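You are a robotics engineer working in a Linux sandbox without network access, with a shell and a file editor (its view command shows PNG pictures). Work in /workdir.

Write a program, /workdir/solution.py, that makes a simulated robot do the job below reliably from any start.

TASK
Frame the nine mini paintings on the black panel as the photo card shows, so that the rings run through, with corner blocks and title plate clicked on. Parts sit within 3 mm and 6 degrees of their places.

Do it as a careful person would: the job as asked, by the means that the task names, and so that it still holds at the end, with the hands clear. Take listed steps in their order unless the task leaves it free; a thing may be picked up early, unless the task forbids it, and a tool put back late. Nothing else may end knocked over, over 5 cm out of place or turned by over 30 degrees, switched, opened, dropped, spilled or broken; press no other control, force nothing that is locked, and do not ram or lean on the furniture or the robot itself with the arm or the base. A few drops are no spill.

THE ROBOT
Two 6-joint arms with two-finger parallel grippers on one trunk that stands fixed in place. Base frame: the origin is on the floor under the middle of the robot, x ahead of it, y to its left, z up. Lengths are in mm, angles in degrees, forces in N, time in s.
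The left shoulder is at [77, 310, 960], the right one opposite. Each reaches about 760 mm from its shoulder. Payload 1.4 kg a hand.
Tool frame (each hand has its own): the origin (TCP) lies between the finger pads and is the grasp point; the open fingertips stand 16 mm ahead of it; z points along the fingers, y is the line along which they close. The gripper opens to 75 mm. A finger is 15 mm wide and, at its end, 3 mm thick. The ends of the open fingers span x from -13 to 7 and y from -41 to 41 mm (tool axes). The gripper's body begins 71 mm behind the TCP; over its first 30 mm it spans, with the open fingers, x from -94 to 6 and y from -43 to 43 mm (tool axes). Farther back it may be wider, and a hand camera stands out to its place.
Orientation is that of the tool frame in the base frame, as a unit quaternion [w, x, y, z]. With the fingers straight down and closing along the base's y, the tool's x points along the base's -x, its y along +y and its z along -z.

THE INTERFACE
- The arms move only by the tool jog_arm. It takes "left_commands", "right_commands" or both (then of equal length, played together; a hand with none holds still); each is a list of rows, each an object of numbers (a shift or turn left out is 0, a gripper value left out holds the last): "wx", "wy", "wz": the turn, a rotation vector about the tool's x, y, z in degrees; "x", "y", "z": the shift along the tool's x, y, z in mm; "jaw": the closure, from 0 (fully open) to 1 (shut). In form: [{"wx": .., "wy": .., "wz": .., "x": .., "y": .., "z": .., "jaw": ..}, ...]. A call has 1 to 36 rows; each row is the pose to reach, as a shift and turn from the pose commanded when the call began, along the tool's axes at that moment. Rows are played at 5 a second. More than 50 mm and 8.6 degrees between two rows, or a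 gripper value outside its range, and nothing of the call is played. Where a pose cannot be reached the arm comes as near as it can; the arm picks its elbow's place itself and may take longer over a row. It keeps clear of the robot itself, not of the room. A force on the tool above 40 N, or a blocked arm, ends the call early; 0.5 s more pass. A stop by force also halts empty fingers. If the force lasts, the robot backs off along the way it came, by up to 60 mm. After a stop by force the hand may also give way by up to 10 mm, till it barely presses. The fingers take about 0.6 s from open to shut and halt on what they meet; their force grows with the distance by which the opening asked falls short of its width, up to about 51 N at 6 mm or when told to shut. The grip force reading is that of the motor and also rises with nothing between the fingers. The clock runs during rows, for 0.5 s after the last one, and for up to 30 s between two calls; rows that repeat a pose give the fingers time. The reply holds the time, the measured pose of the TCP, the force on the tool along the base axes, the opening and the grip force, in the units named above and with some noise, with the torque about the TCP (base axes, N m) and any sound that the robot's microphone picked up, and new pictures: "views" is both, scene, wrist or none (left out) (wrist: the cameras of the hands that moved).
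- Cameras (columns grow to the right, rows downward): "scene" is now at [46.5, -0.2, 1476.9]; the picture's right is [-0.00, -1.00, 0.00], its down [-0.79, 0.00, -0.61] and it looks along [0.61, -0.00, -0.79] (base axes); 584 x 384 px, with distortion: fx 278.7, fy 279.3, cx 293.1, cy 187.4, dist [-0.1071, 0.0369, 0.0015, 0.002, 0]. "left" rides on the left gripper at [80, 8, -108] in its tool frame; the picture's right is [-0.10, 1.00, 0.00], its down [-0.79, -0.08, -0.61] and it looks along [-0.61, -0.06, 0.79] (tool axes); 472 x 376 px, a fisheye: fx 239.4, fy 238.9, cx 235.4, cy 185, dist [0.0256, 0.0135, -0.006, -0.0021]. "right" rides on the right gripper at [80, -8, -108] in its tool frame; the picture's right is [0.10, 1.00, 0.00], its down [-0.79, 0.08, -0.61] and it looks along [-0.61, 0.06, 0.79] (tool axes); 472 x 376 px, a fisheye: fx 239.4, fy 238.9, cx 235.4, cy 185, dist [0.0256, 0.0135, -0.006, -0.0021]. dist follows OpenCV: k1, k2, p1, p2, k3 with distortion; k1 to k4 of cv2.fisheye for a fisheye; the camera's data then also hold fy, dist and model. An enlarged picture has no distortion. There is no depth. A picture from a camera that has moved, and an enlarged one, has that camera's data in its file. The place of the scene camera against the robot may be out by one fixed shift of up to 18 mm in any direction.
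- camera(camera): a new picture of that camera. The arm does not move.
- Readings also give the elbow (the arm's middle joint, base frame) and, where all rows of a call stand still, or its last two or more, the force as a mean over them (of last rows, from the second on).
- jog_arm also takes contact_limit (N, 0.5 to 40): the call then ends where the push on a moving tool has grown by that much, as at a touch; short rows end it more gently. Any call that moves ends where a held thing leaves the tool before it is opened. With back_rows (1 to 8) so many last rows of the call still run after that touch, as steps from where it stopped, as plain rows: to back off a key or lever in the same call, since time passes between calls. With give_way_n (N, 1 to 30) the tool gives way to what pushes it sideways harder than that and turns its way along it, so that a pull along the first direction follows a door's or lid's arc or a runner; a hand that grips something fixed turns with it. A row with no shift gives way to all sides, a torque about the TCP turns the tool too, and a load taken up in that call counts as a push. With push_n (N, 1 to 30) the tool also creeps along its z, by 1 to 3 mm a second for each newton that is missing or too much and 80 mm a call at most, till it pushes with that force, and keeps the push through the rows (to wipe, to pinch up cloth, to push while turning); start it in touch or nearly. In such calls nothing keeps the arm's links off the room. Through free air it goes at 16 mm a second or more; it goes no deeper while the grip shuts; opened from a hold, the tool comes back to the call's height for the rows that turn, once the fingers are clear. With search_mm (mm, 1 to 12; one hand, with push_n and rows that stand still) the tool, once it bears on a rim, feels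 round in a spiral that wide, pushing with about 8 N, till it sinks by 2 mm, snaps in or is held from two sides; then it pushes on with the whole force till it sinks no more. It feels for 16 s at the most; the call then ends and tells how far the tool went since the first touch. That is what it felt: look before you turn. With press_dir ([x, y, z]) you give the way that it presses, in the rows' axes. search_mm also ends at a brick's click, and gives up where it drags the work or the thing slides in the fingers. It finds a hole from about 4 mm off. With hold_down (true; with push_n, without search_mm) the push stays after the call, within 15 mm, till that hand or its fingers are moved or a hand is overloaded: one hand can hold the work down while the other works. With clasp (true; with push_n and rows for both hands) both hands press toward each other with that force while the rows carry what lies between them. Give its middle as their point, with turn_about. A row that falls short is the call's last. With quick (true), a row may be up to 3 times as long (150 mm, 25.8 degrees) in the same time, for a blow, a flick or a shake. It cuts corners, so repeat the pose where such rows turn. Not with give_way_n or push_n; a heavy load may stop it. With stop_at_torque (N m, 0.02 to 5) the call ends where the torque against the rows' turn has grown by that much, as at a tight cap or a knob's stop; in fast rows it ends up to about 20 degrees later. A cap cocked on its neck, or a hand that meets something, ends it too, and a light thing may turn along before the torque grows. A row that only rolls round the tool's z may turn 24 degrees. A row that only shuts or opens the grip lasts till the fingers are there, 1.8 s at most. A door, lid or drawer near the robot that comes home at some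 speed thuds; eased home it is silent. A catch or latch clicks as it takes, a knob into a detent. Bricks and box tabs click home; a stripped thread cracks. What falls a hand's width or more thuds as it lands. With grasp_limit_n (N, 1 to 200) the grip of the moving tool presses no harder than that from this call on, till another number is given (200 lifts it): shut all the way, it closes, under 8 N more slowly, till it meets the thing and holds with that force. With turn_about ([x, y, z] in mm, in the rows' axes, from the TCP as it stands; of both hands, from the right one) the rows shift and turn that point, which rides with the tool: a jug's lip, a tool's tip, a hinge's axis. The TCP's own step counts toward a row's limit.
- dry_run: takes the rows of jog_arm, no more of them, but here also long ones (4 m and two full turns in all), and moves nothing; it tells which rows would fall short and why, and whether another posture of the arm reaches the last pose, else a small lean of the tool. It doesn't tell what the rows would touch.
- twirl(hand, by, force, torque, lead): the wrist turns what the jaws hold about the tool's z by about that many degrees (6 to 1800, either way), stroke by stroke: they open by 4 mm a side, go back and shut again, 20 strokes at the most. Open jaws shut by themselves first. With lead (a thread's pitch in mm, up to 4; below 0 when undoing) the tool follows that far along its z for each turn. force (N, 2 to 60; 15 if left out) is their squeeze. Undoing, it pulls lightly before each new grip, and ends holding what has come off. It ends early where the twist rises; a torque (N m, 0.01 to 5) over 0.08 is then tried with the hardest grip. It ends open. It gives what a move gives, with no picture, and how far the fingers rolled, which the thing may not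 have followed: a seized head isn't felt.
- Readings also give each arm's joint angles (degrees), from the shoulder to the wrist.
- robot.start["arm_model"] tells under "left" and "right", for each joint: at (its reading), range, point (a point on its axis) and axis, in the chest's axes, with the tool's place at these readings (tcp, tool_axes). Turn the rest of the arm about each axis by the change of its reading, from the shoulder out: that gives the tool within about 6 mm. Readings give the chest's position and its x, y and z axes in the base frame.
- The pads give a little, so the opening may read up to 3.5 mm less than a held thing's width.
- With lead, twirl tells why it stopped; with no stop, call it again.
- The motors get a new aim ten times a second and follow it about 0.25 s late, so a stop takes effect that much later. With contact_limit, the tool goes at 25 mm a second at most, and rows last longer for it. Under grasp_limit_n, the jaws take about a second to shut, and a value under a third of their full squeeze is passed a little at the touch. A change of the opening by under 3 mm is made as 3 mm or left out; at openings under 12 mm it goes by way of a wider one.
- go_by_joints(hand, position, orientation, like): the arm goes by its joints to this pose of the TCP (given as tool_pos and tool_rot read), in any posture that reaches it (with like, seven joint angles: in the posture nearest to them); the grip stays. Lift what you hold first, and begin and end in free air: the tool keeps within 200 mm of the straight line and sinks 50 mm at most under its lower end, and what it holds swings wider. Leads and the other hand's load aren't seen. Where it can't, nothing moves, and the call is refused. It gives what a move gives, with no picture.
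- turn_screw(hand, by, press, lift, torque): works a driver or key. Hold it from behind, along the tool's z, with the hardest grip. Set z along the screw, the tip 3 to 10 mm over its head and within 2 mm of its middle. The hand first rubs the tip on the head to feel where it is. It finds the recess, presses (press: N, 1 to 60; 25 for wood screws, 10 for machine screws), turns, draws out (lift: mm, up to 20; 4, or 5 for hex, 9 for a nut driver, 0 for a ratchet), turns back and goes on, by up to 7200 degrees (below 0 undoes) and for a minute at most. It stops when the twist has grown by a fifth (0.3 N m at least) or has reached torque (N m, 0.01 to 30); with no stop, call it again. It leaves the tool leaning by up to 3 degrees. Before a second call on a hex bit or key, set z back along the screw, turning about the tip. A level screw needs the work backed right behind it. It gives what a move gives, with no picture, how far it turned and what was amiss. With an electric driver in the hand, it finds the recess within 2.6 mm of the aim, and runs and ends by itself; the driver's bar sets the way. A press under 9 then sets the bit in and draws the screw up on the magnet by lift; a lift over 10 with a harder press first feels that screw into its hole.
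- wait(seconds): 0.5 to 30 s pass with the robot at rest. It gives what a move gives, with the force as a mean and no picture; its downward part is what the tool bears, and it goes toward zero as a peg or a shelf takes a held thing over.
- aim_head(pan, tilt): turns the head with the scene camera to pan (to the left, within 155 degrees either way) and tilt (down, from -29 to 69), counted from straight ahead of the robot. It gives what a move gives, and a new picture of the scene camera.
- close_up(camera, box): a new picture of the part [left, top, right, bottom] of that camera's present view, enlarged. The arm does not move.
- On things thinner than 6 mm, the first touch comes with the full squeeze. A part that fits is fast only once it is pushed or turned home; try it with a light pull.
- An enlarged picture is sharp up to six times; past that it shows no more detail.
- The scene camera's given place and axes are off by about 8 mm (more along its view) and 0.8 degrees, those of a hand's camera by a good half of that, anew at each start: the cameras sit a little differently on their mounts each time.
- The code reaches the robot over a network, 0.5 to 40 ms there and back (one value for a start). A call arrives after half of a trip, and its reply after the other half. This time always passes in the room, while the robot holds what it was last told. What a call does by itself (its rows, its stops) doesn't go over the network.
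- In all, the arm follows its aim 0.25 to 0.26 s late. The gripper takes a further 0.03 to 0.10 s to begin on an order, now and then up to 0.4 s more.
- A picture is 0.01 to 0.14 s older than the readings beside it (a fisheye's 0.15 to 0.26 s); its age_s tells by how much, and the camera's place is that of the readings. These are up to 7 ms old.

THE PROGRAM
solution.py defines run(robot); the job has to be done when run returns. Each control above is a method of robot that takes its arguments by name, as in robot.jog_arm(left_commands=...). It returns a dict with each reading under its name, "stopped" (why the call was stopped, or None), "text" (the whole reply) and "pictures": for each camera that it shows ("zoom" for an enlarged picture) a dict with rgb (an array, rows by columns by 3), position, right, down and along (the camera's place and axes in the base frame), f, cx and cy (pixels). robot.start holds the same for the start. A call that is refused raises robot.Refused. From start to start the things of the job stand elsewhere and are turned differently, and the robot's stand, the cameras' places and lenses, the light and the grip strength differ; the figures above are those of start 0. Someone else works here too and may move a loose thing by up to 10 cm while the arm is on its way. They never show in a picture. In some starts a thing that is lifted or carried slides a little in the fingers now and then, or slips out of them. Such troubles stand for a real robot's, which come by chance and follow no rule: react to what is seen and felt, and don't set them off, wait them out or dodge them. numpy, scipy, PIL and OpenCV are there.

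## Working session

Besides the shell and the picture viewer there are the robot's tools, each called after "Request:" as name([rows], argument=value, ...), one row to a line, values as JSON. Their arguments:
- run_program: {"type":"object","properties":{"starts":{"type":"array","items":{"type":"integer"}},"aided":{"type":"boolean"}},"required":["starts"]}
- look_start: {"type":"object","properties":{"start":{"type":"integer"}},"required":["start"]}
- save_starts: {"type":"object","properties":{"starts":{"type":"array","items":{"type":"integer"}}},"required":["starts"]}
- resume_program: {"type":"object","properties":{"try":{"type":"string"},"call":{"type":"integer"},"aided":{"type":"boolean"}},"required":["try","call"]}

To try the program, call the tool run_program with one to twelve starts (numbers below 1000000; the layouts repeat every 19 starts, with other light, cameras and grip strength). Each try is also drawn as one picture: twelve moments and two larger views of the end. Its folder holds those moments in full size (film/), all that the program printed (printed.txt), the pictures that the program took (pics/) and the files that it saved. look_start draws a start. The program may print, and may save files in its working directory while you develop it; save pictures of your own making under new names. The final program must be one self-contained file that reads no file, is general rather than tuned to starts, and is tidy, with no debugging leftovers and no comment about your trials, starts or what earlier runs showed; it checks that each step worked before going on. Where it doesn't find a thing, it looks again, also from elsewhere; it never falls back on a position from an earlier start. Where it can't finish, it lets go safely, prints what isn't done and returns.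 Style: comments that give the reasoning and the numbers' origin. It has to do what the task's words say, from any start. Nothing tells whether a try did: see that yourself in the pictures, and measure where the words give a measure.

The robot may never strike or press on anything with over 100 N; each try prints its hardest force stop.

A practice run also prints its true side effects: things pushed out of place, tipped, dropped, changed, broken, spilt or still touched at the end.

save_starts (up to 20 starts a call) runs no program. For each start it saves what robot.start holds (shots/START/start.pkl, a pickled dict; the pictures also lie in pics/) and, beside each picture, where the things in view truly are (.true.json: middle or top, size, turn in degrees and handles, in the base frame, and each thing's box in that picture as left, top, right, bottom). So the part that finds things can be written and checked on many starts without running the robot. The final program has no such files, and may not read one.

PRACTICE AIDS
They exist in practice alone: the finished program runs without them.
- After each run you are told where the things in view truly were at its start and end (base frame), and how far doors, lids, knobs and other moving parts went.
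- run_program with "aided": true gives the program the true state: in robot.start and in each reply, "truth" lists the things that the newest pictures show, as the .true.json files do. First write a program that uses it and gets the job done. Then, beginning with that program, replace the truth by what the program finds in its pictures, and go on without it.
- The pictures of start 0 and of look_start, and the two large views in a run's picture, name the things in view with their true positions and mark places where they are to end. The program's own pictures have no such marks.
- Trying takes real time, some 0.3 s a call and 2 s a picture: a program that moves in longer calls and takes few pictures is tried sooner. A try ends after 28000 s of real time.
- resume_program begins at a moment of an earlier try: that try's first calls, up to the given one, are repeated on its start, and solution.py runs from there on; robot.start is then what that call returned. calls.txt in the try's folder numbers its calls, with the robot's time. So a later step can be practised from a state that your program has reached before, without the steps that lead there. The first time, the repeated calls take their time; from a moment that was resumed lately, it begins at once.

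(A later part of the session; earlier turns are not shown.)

```bash
cd /workdir && cat src/40_card.py src/45_bench.py src/50_plan.py
```

```text
# ----------------------------------------------------------------------------
# Colours, and the photo card.
# ----------------------------------------------------------------------------

def tints(colours, grey):
    """Redness, yellowness and lightness against a grey, as logarithms, so that shade tells little."""
    red, green, blue = np.moveaxis(np.log((np.maximum(colours, 0) + 10) / (np.asarray(grey) + 10)), -1, 0)
    return red - green, green - blue, (red + green + blue) / 3


def ramp(values, low, high):
    return np.clip((values - low) / (high - low), 0, 1)


def standardised(values):
    return unit((values - values.mean()).ravel())


class Card:
    """The photo card: a drawing of the finished panel, in the panel's own proportions."""

    DRAWING = np.array([[-128.0, 128, 0], [128, 128, 0], [128, -160, 0], [-128, -160, 0]])
    FOOT = np.array([0, -176.0, 0])  # the white margin below the drawing is 16 wide

    def __init__(self, view, frame):
        # `frame` lays the drawing at full size on the lines of sight through it.
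        self.frame, self.eye = frame, view.camera[:3, 3]
        self.white = np.median(view.flat(frame @ shift(y=136), 200, 6, 3), axis=(0, 1))
        self.cells = [self.hues(view.flat(frame @ shift(*seat[:2, 3]), 44, 44, 4), self.white)
                      for seat in PAINTING.seats]
        self.title = None

    @classmethod
    def find(cls, view):
        """The dark quadrilateral that has nine coloured cells with black between them, or None."""
        grey = np.log(cv2.GaussianBlur(view.image, (0, 0), 0.7).mean(axis=2) + 10)
        lens = np.array([[view.f, 0, view.centre[0]], [0, view.f, view.centre[1]], [0, 0, 1]])
        ticks = np.abs((np.arange(-94, 96, 4) + PITCH / 2) % PITCH - PITCH / 2) < 25
        pattern = standardised(np.outer(ticks, ticks).astype(float))
        best, found = 0.6, None
        for level in np.linspace(*np.percentile(grey, (1, 80)), 14):
            for contour in cv2.findContours(np.uint8(grey < level), cv2.RETR_LIST, cv2.CHAIN_APPROX_SIMPLE)[0]:
                corners = cv2.approxPolyDP(cv2.convexHull(contour), 4, True)[:, 0].astype(float)
                if len(corners) != 4 or cv2.contourArea(contour) < (0.12 * view.f) ** 2:
                    continue
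                corners = corners[np.argsort(np.arctan2(*(corners - corners.mean(axis=0)).T[::-1]))]
                _, vector, place = cv2.solvePnP(cls.DRAWING, corners, lens, None, flags=cv2.SOLVEPNP_SQPNP)
                frame = view.camera @ pose(cv2.Rodrigues(vector)[0], place[:, 0])
                likeness = pattern @ standardised(np.log(view.flat(frame, 192, 192, 4).max(axis=2) + 10))
                if likeness > best:
                    best, found = likeness, frame
        return None if found is None else cls(view, found)

    def obstacle(self, level):
        """The card and the room behind it, where its stand is. Its foot is on the table."""
        foot = transform(self.frame, self.FOOT)
        scale = (self.eye[2] - level) / (self.eye[2] - foot[2])
        size = 320 * scale
        frame = pose(self.frame[:3, :3], self.eye + scale * (foot - self.eye))
        return Shape(block(size + 8, size + 8, -40, 4, (0, size / 2))), frame

    @staticmethod
    def hues(colours, grey):
        """Hue as a direction, which glare leaves alone; white and grey are the third axis."""
        red, yellow, _ = tints(colours, grey)
        return unit(np.dstack([red, yellow, np.full_like(red, 0.25)]))

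    def likeness(self, view, frame, grey):
        """How like a painting's face is to each cell, for each quarter turn of its frame."""
        face = self.hues(view.flat(frame @ shift(z=PAINTING.size[2]), 44, 44, 4), grey)
        return np.array([[(cell * np.rot90(face, -k)).sum(axis=2).mean() for k in range(4)] for cell in self.cells])
# ----------------------------------------------------------------------------
# The table and what is on it, as the head's camera shows them.
# ----------------------------------------------------------------------------

def stitched(tiles):
    """One picture from enlarged parts of the same view."""
    f = float(np.median([tile['f'] for tile in tiles]))
    spans = [(np.array([(0, 0), tile['rgb'].shape[1::-1]]) - (tile['cx'], tile['cy'])) / tile['f'] for tile in tiles]
    low, high = np.min(spans, axis=0)[0], np.max(spans, axis=0)[1]
    flat = np.dstack(np.meshgrid(*(np.arange(a, b, 1 / f) for a, b in zip(low, high))))
    image, depth = np.zeros((*flat.shape[:2], 3), np.uint8), np.full(flat.shape[:2], -np.inf)
    for tile in tiles:
        pixels = np.float32(flat * tile['f'] + (tile['cx'], tile['cy']))
        inner = np.minimum(pixels, np.array(tile['rgb'].shape[1::-1]) - 1 - pixels).min(axis=2)
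        part = cv2.remap(tile['rgb'], pixels, None, cv2.INTER_CUBIC, borderMode=cv2.BORDER_REPLICATE)
        image[inner > depth], depth = part[inner > depth], np.maximum(depth, inner)
    return dict(tiles[0], rgb=image, f=f, fy=f, cx=-low[0] * f, cy=-low[1] * f)


def table_grid(level, step):
    """Level points over all that the arms can reach."""
    x, y = np.meshgrid(np.arange(120, 920, step), np.arange(-860, 860, step), indexing='ij')
    return np.dstack([x, y, np.full(x.shape, level)]).astype(float)


def patches(view, evidence, level, size, count, margin=0.0):
    """Level rectangles that hold more of the evidence than the bands beside them: (middle, yaw)."""
    step = float(np.clip(min(size) / 10, 2.5, 5))
    grid = table_grid(level, step)
    pixels = view.project(grid)
    top = sample(cv2.GaussianBlur(np.float32(evidence), (0, 0), 0.4 * step), pixels)[..., 0]
    rows, columns = (2 * round(side / step / 2) + 1 for side in size)
    down, across = (round((side / 2 + margin) / step + 2) for side in size)
    span = math.ceil(math.hypot(*top.shape))
    best, yaws = np.zeros(top.shape, np.float32), np.zeros(top.shape)
    for yaw in np.arange(0, 90 if size[0] == size[1] else 180, 3 if max(size) > 150 else 10):
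        warp = cv2.getRotationMatrix2D((top.shape[1] / 2, top.shape[0] / 2), -float(yaw), 1)
        warp[:, 2] += (span - np.array(top.shape[::-1])) / 2
        turned = cv2.warpAffine(top, warp, (span, span))
        ends, sides = cv2.blur(turned, (columns, 3)), cv2.blur(turned, (3, rows))
        beside = (np.maximum(np.roll(ends, down, 0), np.roll(ends, -down, 0)) * size[1]
                  + np.maximum(np.roll(sides, across, 1), np.roll(sides, -across, 1)) * size[0]) / sum(size)
        response = cv2.warpAffine(cv2.blur(turned, (columns, rows)) - 0.8 * beside, warp, top.shape[::-1],
                                  flags=cv2.WARP_INVERSE_MAP | cv2.INTER_LINEAR)
        yaws[response > best], best = yaw, np.maximum(best, response)
    best[~view.inside(pixels)] = 0
    found = []
    while len(found) < count and best.max() > 0.04:
        peak = np.unravel_index(best.argmax(), best.shape)
        found.append((grid[peak], yaws[peak]))
        local = (grid - grid[peak]) @ rotation((0, 0, yaws[peak]))
        best[(np.abs(local[..., :2]) < np.array(size) / 2 + min(size) / 3).all(axis=2)] = 0
    return found


class Survey:
    """A view of the whole table, with each pixel's evidence for each kind of thing.

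    The limits lie between the tints of the materials: redness and yellowness are
    about 0.2 and 0.4 for the boards, 0.3 and 0.55 for the rails, 0.3 and 0.2 for
    the corner blocks, and 0.2 and 0.85 for the brass.
    """

    def __init__(self, view, level):
        self.view = view
        smooth = cv2.GaussianBlur(view.image, (0, 0), 0.8)
        colours = sample(smooth, view.project(table_grid(level, 8)[25:85, 45:170])).reshape(-1, 3)
        red, yellow, light = tints(colours, 100)
        # The table's grey fills most of the view; the rest is warmer or darker.
        plain = (red + yellow < np.median(red + yellow)) & (light > np.percentile(light, 30))
        self.grey = np.median(colours[plain], axis=0)
        red, yellow, light = tints(smooth, self.grey)
        dark = ramp(light, -0.3, -0.6)
        paint = np.max([ramp(-red, 0.06, 0.2), ramp(-yellow, 0.06, 0.2), ramp(red, 0.5, 0.65) * (1 - dark),
                        ramp(yellow - 3 * red, 0.3, 0.6), ramp(red - 2 * yellow, 0.2, 0.35) * (1 - dark)], axis=0)
        self.dark = dark
        self.wood = ramp(red + yellow, 0.15, 0.4) * (1 - dark)
        self.evidence = {
            PAINTING: paint,
            PLATE: ramp(yellow - red, 0.3, 0.55) * ramp(red, -0.1, 0) * (1 - dark),
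            CORNER: dark * ramp(red, 0.08, 0.18) * ramp(yellow - red, 0.2, 0.1),
            RAIL: ramp(red + yellow, 0.1, 1.1) * ramp(yellow - red, -0.05, 0.1) * (1 - paint)}

    def share(self, kind, frame):
        """The mean evidence within a part's outline."""
        covered = self.view.outline(kind.shape, frame)
        return float(self.evidence[kind][covered].mean()) if covered.any() else 0.0

    def search(self, shape, frames, reach, count):
        """The best of these poses, each slid over the level by up to `reach` (x, y) to meet edges."""
        found = []
        for frame in frames:
            edges = Edges(self.view, shape, frame, (), spacing=4.0)
            if len(edges.points) < 8:
                continue
            some = slice(None, None, 1 + len(edges.points) // 90)
            ticks = [np.arange(-r, r + 1, 2.0) for r in reach]
            yaw = heading(frame[:3, 0])
            moves = np.array(list(itertools.product(*ticks, [0]))) @ rotation((0, 0, yaw)).T
            pixels = self.view.project(edges.points[some] + moves[:, None])
            scores = edge_scores(self.view, pixels, edges.normals[some], edges.weights[some], 1.2)
            found.append((scores.max(), shift(*moves[scores.argmax()]) @ frame))
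        return [frame for _, frame in sorted(found, key=lambda item: -item[0])[:count]]


def levelled(frame):
    return pose(rotation(turn_onto(frame[:3, 2], Z_AXIS)) @ frame[:3, :3], frame[:3, 3])


def find_panel(survey, shape, level, doubt):
    """The panel's fit, when its face is within `doubt` of that level."""
    eye, fits = survey.view.camera[:3, 3], []
    tilt = 2.0 if doubt else 0.2
    for middle, yaw in patches(survey.view, survey.dark, level, (256, 288), 3):
        places = [middle + (middle - eye) * rise / (middle[2] - eye[2]) for rise in np.arange(-doubt, doubt + 1, 15)]
        frames = [shift(*place) @ turn(z=yaw + extra) @ shift(y=16) for place in places for extra in range(0, 360, 90)]
        fits += [refine(shape, frame, [survey.view], [20, 20, 1 + doubt, tilt, tilt, 5])
                 for frame in survey.search(shape, frames, (30, 30), 3)]
        if max((fit.support for fit in fits), default=0) > 0.7:
            break
    return max(fits, key=lambda fit: fit.support, default=Fit(None))


def find_edge(survey, level, panel):
    """The table's near edge, as a frame whose x points onto the table."""
    best = (-1, None)
    for yaw in np.arange(-12, 12.1, 0.5):
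        frame = shift(*panel[:2, 3], level) @ turn(z=yaw)
        x, y = np.meshgrid(np.arange(-120, -480, -1.0), np.arange(-400, 401, 10.0), indexing='ij')
        points = transform(frame, np.dstack([x, y, 0 * x]))
        light = np.log(sample(survey.view.image, survey.view.project(points))[..., 2] + 10)
        # In blue the grey top is much lighter than its wooden rim and the floor.
        drop = np.percentile(light[:-3] - light[3:], 30, axis=1)
        if drop.max() > best[0]:
            best = (drop.max(), frame @ shift(x[np.argmax(drop > 0.7 * drop.max()), 0]))
    return best[1]


class Terrain:
    """A map, in cells of 1 mm, of how high the things stand. Each solid counts as flat-topped."""

    CORNER, SIZE = np.array([60, -900]), (960, 1800)

    def __init__(self, things, level):
        self.maps = {0: np.full(self.SIZE, level, np.float32)}
        hulls = [transform(frame, solid.hull()) for shape, frame in things for solid in shape.solids]
        for hull in sorted(hulls, key=lambda points: points[:, 2].max()):
            outline = cv2.convexHull(np.int32(np.round((hull[:, :2] - self.CORNER)[:, ::-1] * 8)))
            cv2.fillConvexPoly(self.maps[0], outline, float(hull[:, 2].max()), shift=3)

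    def at(self, points, margin=0):
        """The greatest height within `margin` of each point; below zero, the least."""
        if margin not in self.maps:
            size = 2 * abs(margin) + 1
            kernel = cv2.getStructuringElement(cv2.MORPH_ELLIPSE if size < 12 else cv2.MORPH_RECT, (size, size))
            self.maps[margin] = (cv2.dilate if margin > 0 else cv2.erode)(self.maps[0], kernel)
        cells = np.clip(np.round(points[..., :2] - self.CORNER).astype(int), 0, np.array(self.SIZE) - 1)
        return self.maps[margin][cells[..., 0], cells[..., 1]]

    def gap(self, points, margin=0):
        """How far the lowest of the points is above the things."""
        return (points[..., 2] - self.at(points, margin)).min(axis=-1)

    def rest(self, kind, frame, margin=0):
        """The pose in which a part comes to lie here: its middle as low as can be."""
        for _ in range(3):
            points, middle = transform(frame, kind.skin), transform(frame, kind.middle)
            heights = self.at(points, margin)
            if np.ptp(heights) < 0.5:
                break
            arms = np.column_stack([np.ones(len(points)), points[:, :2] - middle[:2]])
            rise, along_x, along_y = linprog([1, 0, 0], -arms, points[:, 2] - heights,
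                                             bounds=[(None, None), *[(-0.2, 0.2)] * 2]).x
            frame = shift(z=rise) @ turn_about(np.degrees([along_y, -along_x, 0]), middle) @ frame
        return shift(z=-self.gap(transform(frame, kind.skin), margin)) @ frame


class Bench:
    """The table, the things that stay on it, and the parts."""

    def __init__(self, survey, panel, card):
        self.panel, self.card, self.grey = panel, card, survey.grey
        self.level = panel[2, 3] - PANEL_THICKNESS
        self.edge = find_edge(survey, self.level, panel)
        self.stand = card.obstacle(self.level)
        self.boards, self.parts = [], []
        self.find_boards(survey)

    def find_boards(self, survey):
        fits = []
        for middle, yaw in patches(survey.view, survey.wood * self.on_table(survey), self.level + 9, (260, 300), 4):
            frames = [shift(*middle[:2], self.level) @ turn(z=yaw + extra) for extra in (-3, 0, 3)]
            fits += [refine(BOARD, frame, [survey.view], [10, 10, 1, 0.1, 0.1, 5])
                     for frame in survey.search(BOARD, frames, (24, 24), 1)]
        self.boards = [shift(*fit.pose[:2, 3], self.level) @ turn(z=heading(fit.pose[:3, 0]))
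                       for fit in sorted(fits, key=lambda fit: -fit.support)[:2] if fit.support > 0.45]

    def on_table(self, survey):
        """The pixels in which a part may show: not the floor, and not the card."""
        view = survey.view
        floor = Shape(block(600, 3000, 0, 1, (-302, 0)))
        return ~view.outline(floor, self.edge) & ~view.outline(*self.stand)

    def fixtures(self):
        return [(PANEL, self.panel), self.stand] + [(BOARD, frame) for frame in self.boards]

    def things(self, *left_out):
        return self.fixtures() + [(part.shape, part.pose) for part in self.parts if part not in left_out]

    def terrain(self, *left_out):
        return Terrain(self.things(*left_out), self.level)

    @staticmethod
    def lyings_near(survey, ground, kind, middle, yaw):
        """Poses of a part in a patch, for each way in which it can lie there."""
        eye, frames = survey.view.camera[:3, 3], []
        for lying in [np.eye(4), *kind.lyings]:
            if kind is RAIL:
                yaws = yaw + np.array([-1.5, 0, 1.5])
            elif kind is PLATE:
                yaws = yaw + np.arange(-10, 11, 5)
            else:
                yaws = np.arange(0, 90 if abs(lying[2, 2]) > 0.9 else 360, 10)
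            for extra in yaws:
                frame = turn(z=extra) @ lying @ shift(*-kind.middle)
                height = ground.at(middle) - transform(frame, kind.skin)[:, 2].min()
                place = eye + (middle - eye) * (height - eye[2]) / (middle[2] - eye[2])
                frames.append(shift(*place) @ frame)
        return frames

    def fit_part(self, survey, ground, kind, frames):
        """The best fit of a part from these rough poses, and a score for it."""
        reach = {RAIL: (36, 14), PAINTING: (20, 20)}.get(kind, (10, 10))
        fits, tried, others = [], [], self.things()
        for frame in survey.search(kind.shape, frames, reach, 4):
            sight = unit(transform(frame, kind.middle) - survey.view.camera[:3, 3])
            for margin in (-4, 4):
                guess = ground.rest(kind, frame, margin)
                rise = (transform(guess, kind.middle) - transform(frame, kind.middle))[2]
                guess = shift(*sight[:2] * rise / sight[2]) @ guess
                if any(d < 1.5 and a < 2 for d, a in (apart(guess, other) for other in tried)):
                    continue
                tried.append(guess)
                tilt = 0.4 if apart(guess, frame)[1] < 0.5 else 3.0
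                fit = refine(kind.shape, guess, [survey.view], [5, 5, tilt, tilt, tilt, 8], others,
                             reaches=(5, 3, 3), pivot=transform(guess, kind.middle))
                fits.append((self.score(survey, kind, fit), fit))
        return max(fits, key=lambda item: item[0], default=(0, None))

    def score(self, survey, kind, fit):
        if kind is PAINTING:
            return fit.support * ramp(self.card.likeness(survey.view, fit.pose, survey.grey).max(), 0.5, 0.9)
        return fit.support * ramp(survey.share(kind, fit.pose), 0.1, 0.45)

    def find_parts(self, survey):
        """Looks for the parts that are missing from the list."""
        for kind in KINDS:
            missing = len(kind.seats) - sum(part.kind is kind for part in self.parts)
            if not missing:
                continue
            free = self.on_table(survey)
            for part in self.parts:
                free &= ~survey.view.outline(part.shape, part.pose)
            size, margin = {RAIL: ((195, 24), 6), CORNER: ((38, 38), 8), PLATE: ((80, 22), 2)}.get(kind, ((54, 54), 2))
            level, ground = self.level + 5 + kind.middle[2], self.terrain()
            found = [self.fit_part(survey, ground, kind, self.lyings_near(survey, ground, kind, middle, yaw))
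                     for middle, yaw in patches(survey.view, survey.evidence[kind] * free, level, size, missing + 4, margin)]
            self.found = getattr(self, 'found', {}); self.found[kind] = found
            for score, fit in sorted(found, key=lambda item: -item[0]):
                if missing and score > 0.3:
                    part = Part(kind, fit.pose)
                    if all(other.shape.distance(transform(inverse(other.pose), part.middle()[None]))[0] > 6
                           for other in self.parts):
                        self.parts.append(part)
                        missing -= 1
        self.name_paintings(survey)

    def name_paintings(self, survey):
        """Gives each new painting its cell of the card, and turns its frame the way the card has it."""
        new = [part for part in self.parts if part.kind is PAINTING and part.cell is None]
        cells = sorted(set(range(len(CELLS))) - {part.cell for part in self.parts})
        if new:
            likeness = np.array([self.card.likeness(survey.view, part.pose, survey.grey)[cells] for part in new])
            self.lk = likeness
            for index, choice in zip(*linear_sum_assignment(likeness.max(axis=2), maximize=True)):
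                new[index].cell = cells[choice]
                new[index].pose = new[index].pose @ turn(z=90 * likeness[index, choice].argmax())
# ----------------------------------------------------------------------------
# Planning: which hand takes a part how, and where it has to be set down on
# the way. Costs are in rough units of risk; a fresh grip costs REGRIP.
# ----------------------------------------------------------------------------

REGRIP = 4.0
HOVER = 40.0            # a hand has to reach this far above each grip, too
LEANS = np.arange(-40, 56, 5)


class Grasp:
    """A tool pose in a part's frame. A lean above zero lowers the camera."""

    def __init__(self, frame, width, lean, cost=0.0, fit_to_seat=True):
        self.frame, self.width, self.lean, self.cost, self.fit_to_seat = frame, width, lean, cost, fit_to_seat


def pinch(height, depth, floor, lean):
    """The tool with its pads about a point on the z axis, and its tips no lower than `floor`."""
    sin, cos = abs(math.sin(math.radians(lean))), math.cos(math.radians(lean))
    half = (FINGER_FRONT - FINGER[-1][1]) / 2
    if cos > 0.3:
        depth = min(depth, (height - floor - half * sin) / cos)
    return shift(z=height) @ turn(y=180 - lean) @ shift(half - FINGER_FRONT, 0, depth - FINGER_TIP)


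def all_grasps():
    """Grips across the middle for exact work, and off the middle for things at the end of the reach."""
    grasps = {kind: [] for kind in KINDS}
    for lean in LEANS:
        for yaw in (0, 90, 180, 270):
            for offset in (0, -16):
                frame = turn(z=yaw) @ shift(offset) @ pinch(9.5, 7, 3, lean)
                grasps[PAINTING].append(Grasp(frame, 50, lean, abs(offset) / 8, offset == 0))
        for yaw in (0, 180):
            for offset in (0, -26):
                frame = turn(z=yaw) @ shift(offset) @ pinch(6, 5, 2, lean)
                grasps[PLATE].append(Grasp(frame, 22, lean, abs(offset) / 12, offset == 0))
            # 25 mm off the middle of a rail, its near end comes into the camera's view.
            for offset in (-80, -55, -25, 15, 55, 80):
                frame = turn(z=yaw) @ shift(offset) @ pinch(19, 8, 8, lean)
                grasps[RAIL].append(Grasp(frame, 20, lean, abs(offset + 25) / 50 + (offset / 60) ** 2))
    for lean in range(-130, 181, 5):
        for yaw in (0, 90, 180, 270):
            if lean % 10 == 0 or abs(lean) < 60:
                grasps[CORNER].append(Grasp(turn(z=yaw) @ pinch(30.75, 9, 0, lean), 34, lean))
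            if 30 <= lean < 60:
                grasps[CORNER].append(Grasp(turn(z=yaw) @ shift(-10) @ pinch(30.75, 9, 0, lean), 34, lean, 1.5, False))
    return grasps


GRASPS = all_grasps()


@functools.lru_cache(maxsize=None)
def hand_points(opening):
    """The fingertips, whose place is well known, and the rest of the hand."""
    points = gripper_points(opening)
    return points[points[:, 2] > -30], points[points[:, 2] <= -30]


def crowding(terrain, tools, opening):
    """The cost of the things near the hand as it comes down to these poses."""
    tips, body = (transform(tools, points) for points in hand_points(round(opening)))
    blocked = (terrain.gap(tips, 1) < -0.5) | (terrain.gap(body, 6) < 4)
    return np.where(blocked, np.inf, 0.8 * (terrain.gap(tips, 4) < -0.5) + 0.8 * (terrain.gap(body, 12) < 12))


def strain(arm, tools):
    """The cost of these poses for an arm: near its limits it cannot correct its aim."""
    read = shift(*-arm.errors[10:13]) @ tools
    room = np.minimum(Posture(arm.base, read).room, Posture(arm.base, shift(z=HOVER) @ read).room + 2)
    lean = np.degrees(np.arccos(np.clip(-tools[..., 2, 2], -1, 1)))
    return np.where(room < 3, np.inf, np.maximum(14 - room, 0) ** 2 / 40 + (lean / 30) ** 2)


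def pose_costs(arm, terrain, frame, grasps, spare):
    """The cost of each grasp on a thing at this pose, with the fingers `spare` wider than it."""
    tools = frame @ np.array([grasp.frame for grasp in grasps])
    costs = strain(arm, tools)
    widths = np.array([grasp.width for grasp in grasps])
    for width in set(widths):
        some = np.flatnonzero((widths == width) & (costs < np.inf))
        costs[some] += crowding(terrain, tools[some], width + spare)
    return costs


def seat_poses(kind, seat):
    return [kind.seats[seat] @ turn(z=yaw) for yaw in range(0, 360, kind.same)]


def seat_costs(arm, terrain, panel, kind, seat):
    """For each grasp the cost of the best way to hold the part on this seat, and that way."""
    grasps, frames = GRASPS[kind], seat_poses(kind, seat)
    # A corner block is let go on its peg before the fingertips meet the rails.
    lift = shift(z=7 if kind is CORNER else 0)
    costs = np.array([pose_costs(arm, terrain, lift @ panel @ frame, grasps, 5) for frame in frames])
    # The lower the camera, the flatter it sees the seat.
    extra = [(grasp.lean / (20 if grasp.lean > 0 else 35)) ** 2 if grasp.fit_to_seat and grasp.lean <= 35 else np.inf
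             for grasp in grasps]
    return costs.min(axis=0) + extra, [frames[index] for index in costs.argmin(axis=0)]
```

```bash
cd /workdir && cat dev/lib.py dev/exp.py dev/sv.py dev/v2.py dev/t2.py dev/r2.py solution.py; ls runs; ls view | head -80
```

```text
import glob,pickle,json,sys,time
for _f in sorted(glob.glob('/workdir/src/*.py')):
    exec(compile(open(_f).read(),_f,'exec'))
from sheet import sheet
np.set_printoptions(suppress=True,linewidth=170,precision=2)
def draw(view,items,others=(),scale=1.0):
    im=cv2.resize(view.image[:,:,::-1].astype(np.uint8),None,fx=scale,fy=scale,interpolation=cv2.INTER_CUBIC)
    for shape,frame in items:
        e=Edges(view,shape,frame,[o for o in others if o[1] is not frame],spacing=5)
        for p,r in zip(e.pixels,e.rim):
            cv2.circle(im,tuple(int(v) for v in np.round(((p+0.5)*scale-0.5)*16)),14,(0,255,0) if r else (255,0,255),-1,cv2.LINE_AA,4)
    return im
def tool_of(r,h):
    q=r[h+'_tool_rot']
    return pose(Rotation.from_quat([q[1],q[2],q[3],q[0]]).as_matrix(),r[h+'_tool_pos'])
import sys; sys.path.insert(0,'/workdir/dev')
from lib import *
import lib
class Rec:
    """records all calls"""
    def __init__(s,robot): s._r=robot; s.start=robot.start; s.Refused=robot.Refused; s.log=[]; s.tag=None; s.last={k:v for k,v in robot.start.items() if k!='pictures'}
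    def __getattr__(s,n):
        def f(**k):
            t=time.time(); r=getattr(s._r,n)(**k)
            if 'left_tool_pos' in r: s.last={a:b for a,b in r.items() if a!='pictures'}
            s.log.append(dict(name=n,args=k,reply=r,read=s.last,tag=s.tag,dt=time.time()-t)); return r
        return f
    def save(s): pickle.dump(dict(start=s.start,log=s.log),open('log.pkl','wb'))
DOWN=np.diag([-1.,1,-1])
def down(p,yaw=0,lean=0): return pose(rotation([0,0,yaw])@rotation([0,-lean,0])@DOWN,p)
def travel(a,T,opening=None):
    a.command=a.reading.copy(); ok=a.jog(a.swing(a.command,a.as_read(T)),opening)
    if not ok: print(a.reply['text'])
def state(a,tag=''):
    r=a.reply; print(tag,a.name,'tool',a.tool()[:3,3],'lag',twist_between(a.command,a.reading),'F',a.force,'w',a.opening,r[a.name+'_gripper_force'],r['stopped'],'t',r['clock'],[ (k,v) for k,v in r.items() if not k.startswith(('left','right','chest','head')) and k not in('text','pictures','stopped','clock','truth')])
def calibrate(a):
    views=[]
    for w in (75,24):
        a.grip(w,4)
        p=a.close_up(np.array([[0,-42,20],[0,42,20],[0,-42,-30],[0,42,-30]]))
        sh=Shape(*finger_solids(a.opening)); v=View(p,a.mount)
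        g=slide_guesses(sh,np.eye(4),v,[],4,scales=(.95,1,1.05))[0]
        f=refine(sh,g,[v],[4,4,4,.4,.4,.4],pivot=a.mount[:3,3],prior=np.eye(4))
        m=inverse(f.pose)@a.mount; print('mount',a.name,w,twist_between(a.mount,m),round(f.support,2)); views.append(m)
    a.mount=views[0]
def fix(a,F,pts=None,others=()):
    p=a.close_up(np.array([[70,-70,30],[70,70,30],[-60,-70,30],[-60,70,30]]) if pts is None else pts)
    v=a.view(p,load=True)
    fits=[refine(PANEL,g,[v],[30]*3+[10]*3,others,pivot=a.tool()[:3,3]) for g in slide_guesses(PANEL,F,v,others,7,rolls=(-3,0,3))]
    f=max(fits,key=lambda f:f.support); T=F@inverse(f.pose)@a.tool()
    print('fix',round(f.support,2),f.count,twist_between(a.tool(),T),np.sqrt(np.diag(f.covariance)))
    if f.support>0.5: a.learn(T,f.covariance)
    return f
def find(a,shape,F,angle=7,others=()):
    p=a.close_up(transform(inverse(a.tool())@F,shape.corners),25)
    v=a.view(p)
    fits=[refine(shape,g,[v],[10]*3+[5]*3,others) for g in slide_guesses(shape,F,v,others,angle,rolls=(-4,0,4),scales=(.94,1,1.06))]
    f=max(fits,key=lambda f:f.support)
    print('find',[round(x.support,2) for x in fits],f.count,twist_between(F,f.pose),np.sqrt(np.diag(f.covariance)))
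    a.robot.n=getattr(a.robot,'__dict__').get('n',0)+1
    cv2.imwrite('ov_%02d.png'%a.robot.n,draw(v,[(shape,f.pose)],others))
    return f.pose
from lib import *
from v2 import load
def stitched(tiles):
    f=790.0; lo,hi=np.array([-1.04,-0.33]),np.array([1.04,0.55])
    size=np.round((hi-lo)*f).astype(int); c=-lo*f
    image=np.zeros((size[1],size[0],3),np.float32); depth=np.zeros(size[::-1],np.float32)
    u,v=np.meshgrid(np.arange(size[0]),np.arange(size[1]))
    flat=(np.dstack([u,v])-c)/f
    for t in tiles:
        px=(flat*t['f']+(t['cx'],t['cy'])).astype(np.float32)
        inner=np.minimum(px,np.array(t['rgb'].shape[1::-1])-1-px).min(axis=-1)
        m=inner>depth
        image[m]=cv2.remap(t['rgb'],px,None,cv2.INTER_CUBIC,borderMode=cv2.BORDER_REPLICATE)[m]; depth=np.maximum(depth,inner)
    return dict(tiles[0],rgb=image,f=f,fy=f,cx=c[0],cy=c[1])
def scene(n):
    L=load(n); t=[e['reply']['pictures']['zoom'] for e in L['log'] if e['tag']=='tile']
    p=stitched(t); return View(p,given_pose(p))
def truth(n):
    return json.load(open('/workdir/shots/%d/pics/000_scene.true.json'%(n%19)))
import sys; sys.path.insert(0,'/workdir/dev')
from lib import *
def load(n): return pickle.load(open(glob.glob('/workdir/runs/00[78]_start%s/log.pkl'%n)[0],'rb'))
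def ortho(n,z=760,s=1.0):
    L=load(n)
    vs=[View(e['reply']['pictures']['zoom'],given_pose(e['reply']['pictures']['zoom'])) for e in L['log'] if e['tag']=='tile']
    X,Y=np.meshgrid(np.arange(860,190,-1/s),np.arange(720,-720,-1/s),indexing='ij')
    P=np.dstack([X,Y,np.full_like(X,z)])
    o=np.zeros(X.shape+(3,),np.float32); w=np.zeros(X.shape)
    for v in vs:
        px=v.project(P); d=np.minimum(px,np.array([v.width-1,v.height-1])-px).min(axis=-1)
        m=d>w; o[m]=sample(v.image,px)[m]; w=np.maximum(w,d)
    return o[:,:,::-1].astype(np.uint8)
if __name__=='__main__':
  for k,r in enumerate([range(19,25),range(25,31),range(31,38)]):
    sheet([ortho(n,s=0.55) for n in r],'/workdir/view/o%d.png'%k,2,None,[n%19 for n in r])
from sv import *
import lib
def build(n):
    v=scene(n); S=Survey(v,750)
    f=find_panel(S,PANEL,750,45)
    fix=turn_about(turn_onto(f.pose[:3,2],Z_AXIS),v.camera[:3,3]); v.camera=fix@v.camera; P=fix@f.pose
    L=load(n); p=[e['reply']['pictures']['zoom'] for e in L['log'] if e['tag']=='card'][0]
    c=Card.find(View(p,fix@given_pose(p)))
    if c is None:
        p=[e['reply']['pictures']['scene'] for e in L['log'] if e['tag']=='head'][0]
        p=dict(p,rgb=cv2.undistort(p['rgb'],np.array([[p['f'],0,p['cx']],[0,p['f'],p['cy']],[0,0,1]]),np.array(p['dist'])),model=None); c=Card.find(View(p,fix@given_pose(p)))
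    B=Bench(S,P,c); B.find_parts(S); return S,B,f
if __name__=='__main__':
  ims=[];out={}
  for n in [int(a)+19 for a in sys.argv[1:]] or range(19,38):
    t0=time.time(); S,B,f=build(n); T=truth(n)['things']
    G=shift(*T[0]['centre'][:2],751.6)@turn(z=T[0]['yaw'])@shift(0,16,0); W=G@inverse(B.panel)
    err={}
    for t in T[1:]:
        k={'mini painting':PAINTING,'frame rail':RAIL,'corner block':CORNER}[t['name']]
        ps=[p for p in B.parts if p.kind is k]; d=[transform(W,p.middle())-t['centre'] for p in ps]; i=int(np.argmin([length(x) for x in d])); p=ps[i]
        tilt=angle_between(p.pose[:3,2],Z_AXIS); dy=(heading((W@p.pose)[:3,0])-t['yaw']+180)%360-180
        err.setdefault(k.name[:4],[]).append((length(d[i]),abs(tilt-t['tilt']),dy,p.cell))
    print(n%19,'%.2f'%f.support,'edge %.0f'%transform(W,B.edge[:3,3])[0],len(B.boards),len(B.parts),' '.join('%s d%.0f t%.0f'%(k,max(e[0] for e in v),max(e[1] for e in v)) for k,v in err.items()),''.join(str(e[3]) for e in err['pain']),'yaw %.0f'%max(abs(e[2]) for e in err['pain']),
      ' '.join('%.2f/%.2f'%tuple(sorted([s for s,_ in B.found[k]]+[0,0],reverse=True)[len(k.seats)-1:][:2]) for k in KINDS),'lk %.2f %.2f'%(np.sort(B.lk.reshape(len(B.lk),-1),1)[:,-1].min(),np.diff(np.sort(B.lk.reshape(len(B.lk),-1),1)[:,-2:]).min()),'%.0fs'%(time.time()-t0),flush=True)
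    th=B.things(); ims.append(draw(S.view,th+[(Shape(block(1,1200,0,1)),B.edge)],th)[60:560,60:1620])
    out[n%19]=(W,B.panel,B.edge,B.boards,B.stand[1],B.level,[(p.kind.name,p.pose,p.cell) for p in B.parts])
    cv2.imwrite('/workdir/view/sv%d.png'%(n%19),ims[-1])
  if len(out)==19: pickle.dump(out,open('benches.pkl','wb'))
from lib import *
class A:
    def __init__(s,n,y): s.name=n; s.base=np.array([60,y,960.]); s.errors=np.zeros(19)
arms=[A('L',300),A('R',-300)]
for x in (460,445,425,410,360):
  for y in (0,-35,-60,-110,-168):
    P=shift(x,y,751.6)@turn(z=-90); t=Terrain([(PANEL,P)],740); o=[]
    for k,seats in ((RAIL,range(4)),(CORNER,range(4)),(PAINTING,(0,2,8)),(PLATE,(0,))):
        for s in seats:
            r=[]
            for a in arms:
                c=seat_costs(a,t,P,k,s)[0]+[g.cost for g in GRASPS[k]]; r.append(c.min())
            o.append('/'.join('-' if np.isinf(c) else '%.0f'%c for c in r))
        o.append('|')
    print(x,y,' '.join(o))
import sys; sys.path.insert(0,'/workdir/dev')
from exp import *
def run(robot):
    R=Rec(robot)
    try:
        l,r=Arm(R,'left'),Arm(R,'right')
        for a,s in((l,1),(r,-1)):
            travel(a,down([370,s*330,900],0,0))
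            R.tag='cal'
            for w in (75,24):
                a.grip(w,2)
                a.close_up(np.array([[0,-42,20],[0,42,20],[0,-42,-30],[0,42,-30]]))
            R.tag=None
            travel(a,down([130,s*560,960],s*75,0),75); state(a)
        R.tag='head'; p=R.aim_head(pan=0,tilt=54)['pictures']['scene']
        v=View(p,np.eye(4)); R.tag='tile'
        for b in (-0.33,0.09):
            for u in (-1.02,-0.36,0.30):
                px=v.project(np.array([[x,y,1] for x in(u,u+0.36,u+.72) for y in(b,b+0.23,b+.46)]))
                z=R.close_up(camera='scene',box=box_around(px,0,v,20))['pictures']['zoom']; print(z['f'],z['cx'],z['cy'])
        R.tag='card'
        px=v.project(np.array([[x,y,1] for x in(-.4,.4) for y in(-.7,-.1)]))
        R.close_up(camera='scene',box=box_around(px,0,v,20))
    finally:
        R.save()
002_start1
003_start0
004_start0
005_start0
006_start0
007_start19
007_start20
007_start21
007_start22
007_start23
007_start24
007_start25
007_start26
007_start27
007_start28
008_start29
008_start30
008_start31
008_start32
008_start33
008_start34
008_start35
008_start36
008_start37
a.png
all0.png
all1.png
all2.png
all3.png
b.png
o0.png
o1.png
o2.png
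s0.png
s004.png
s005.png
s006.png
sv0.png
sv1.png
sv10.png
sv11.png
sv12.png
sv13.png
sv14.png
sv15.png
sv16.png
sv17.png
sv18.png
sv2.png
sv3.png
sv4.png
sv5.png
sv6.png
sv7.png
sv8.png
sv9.png
```

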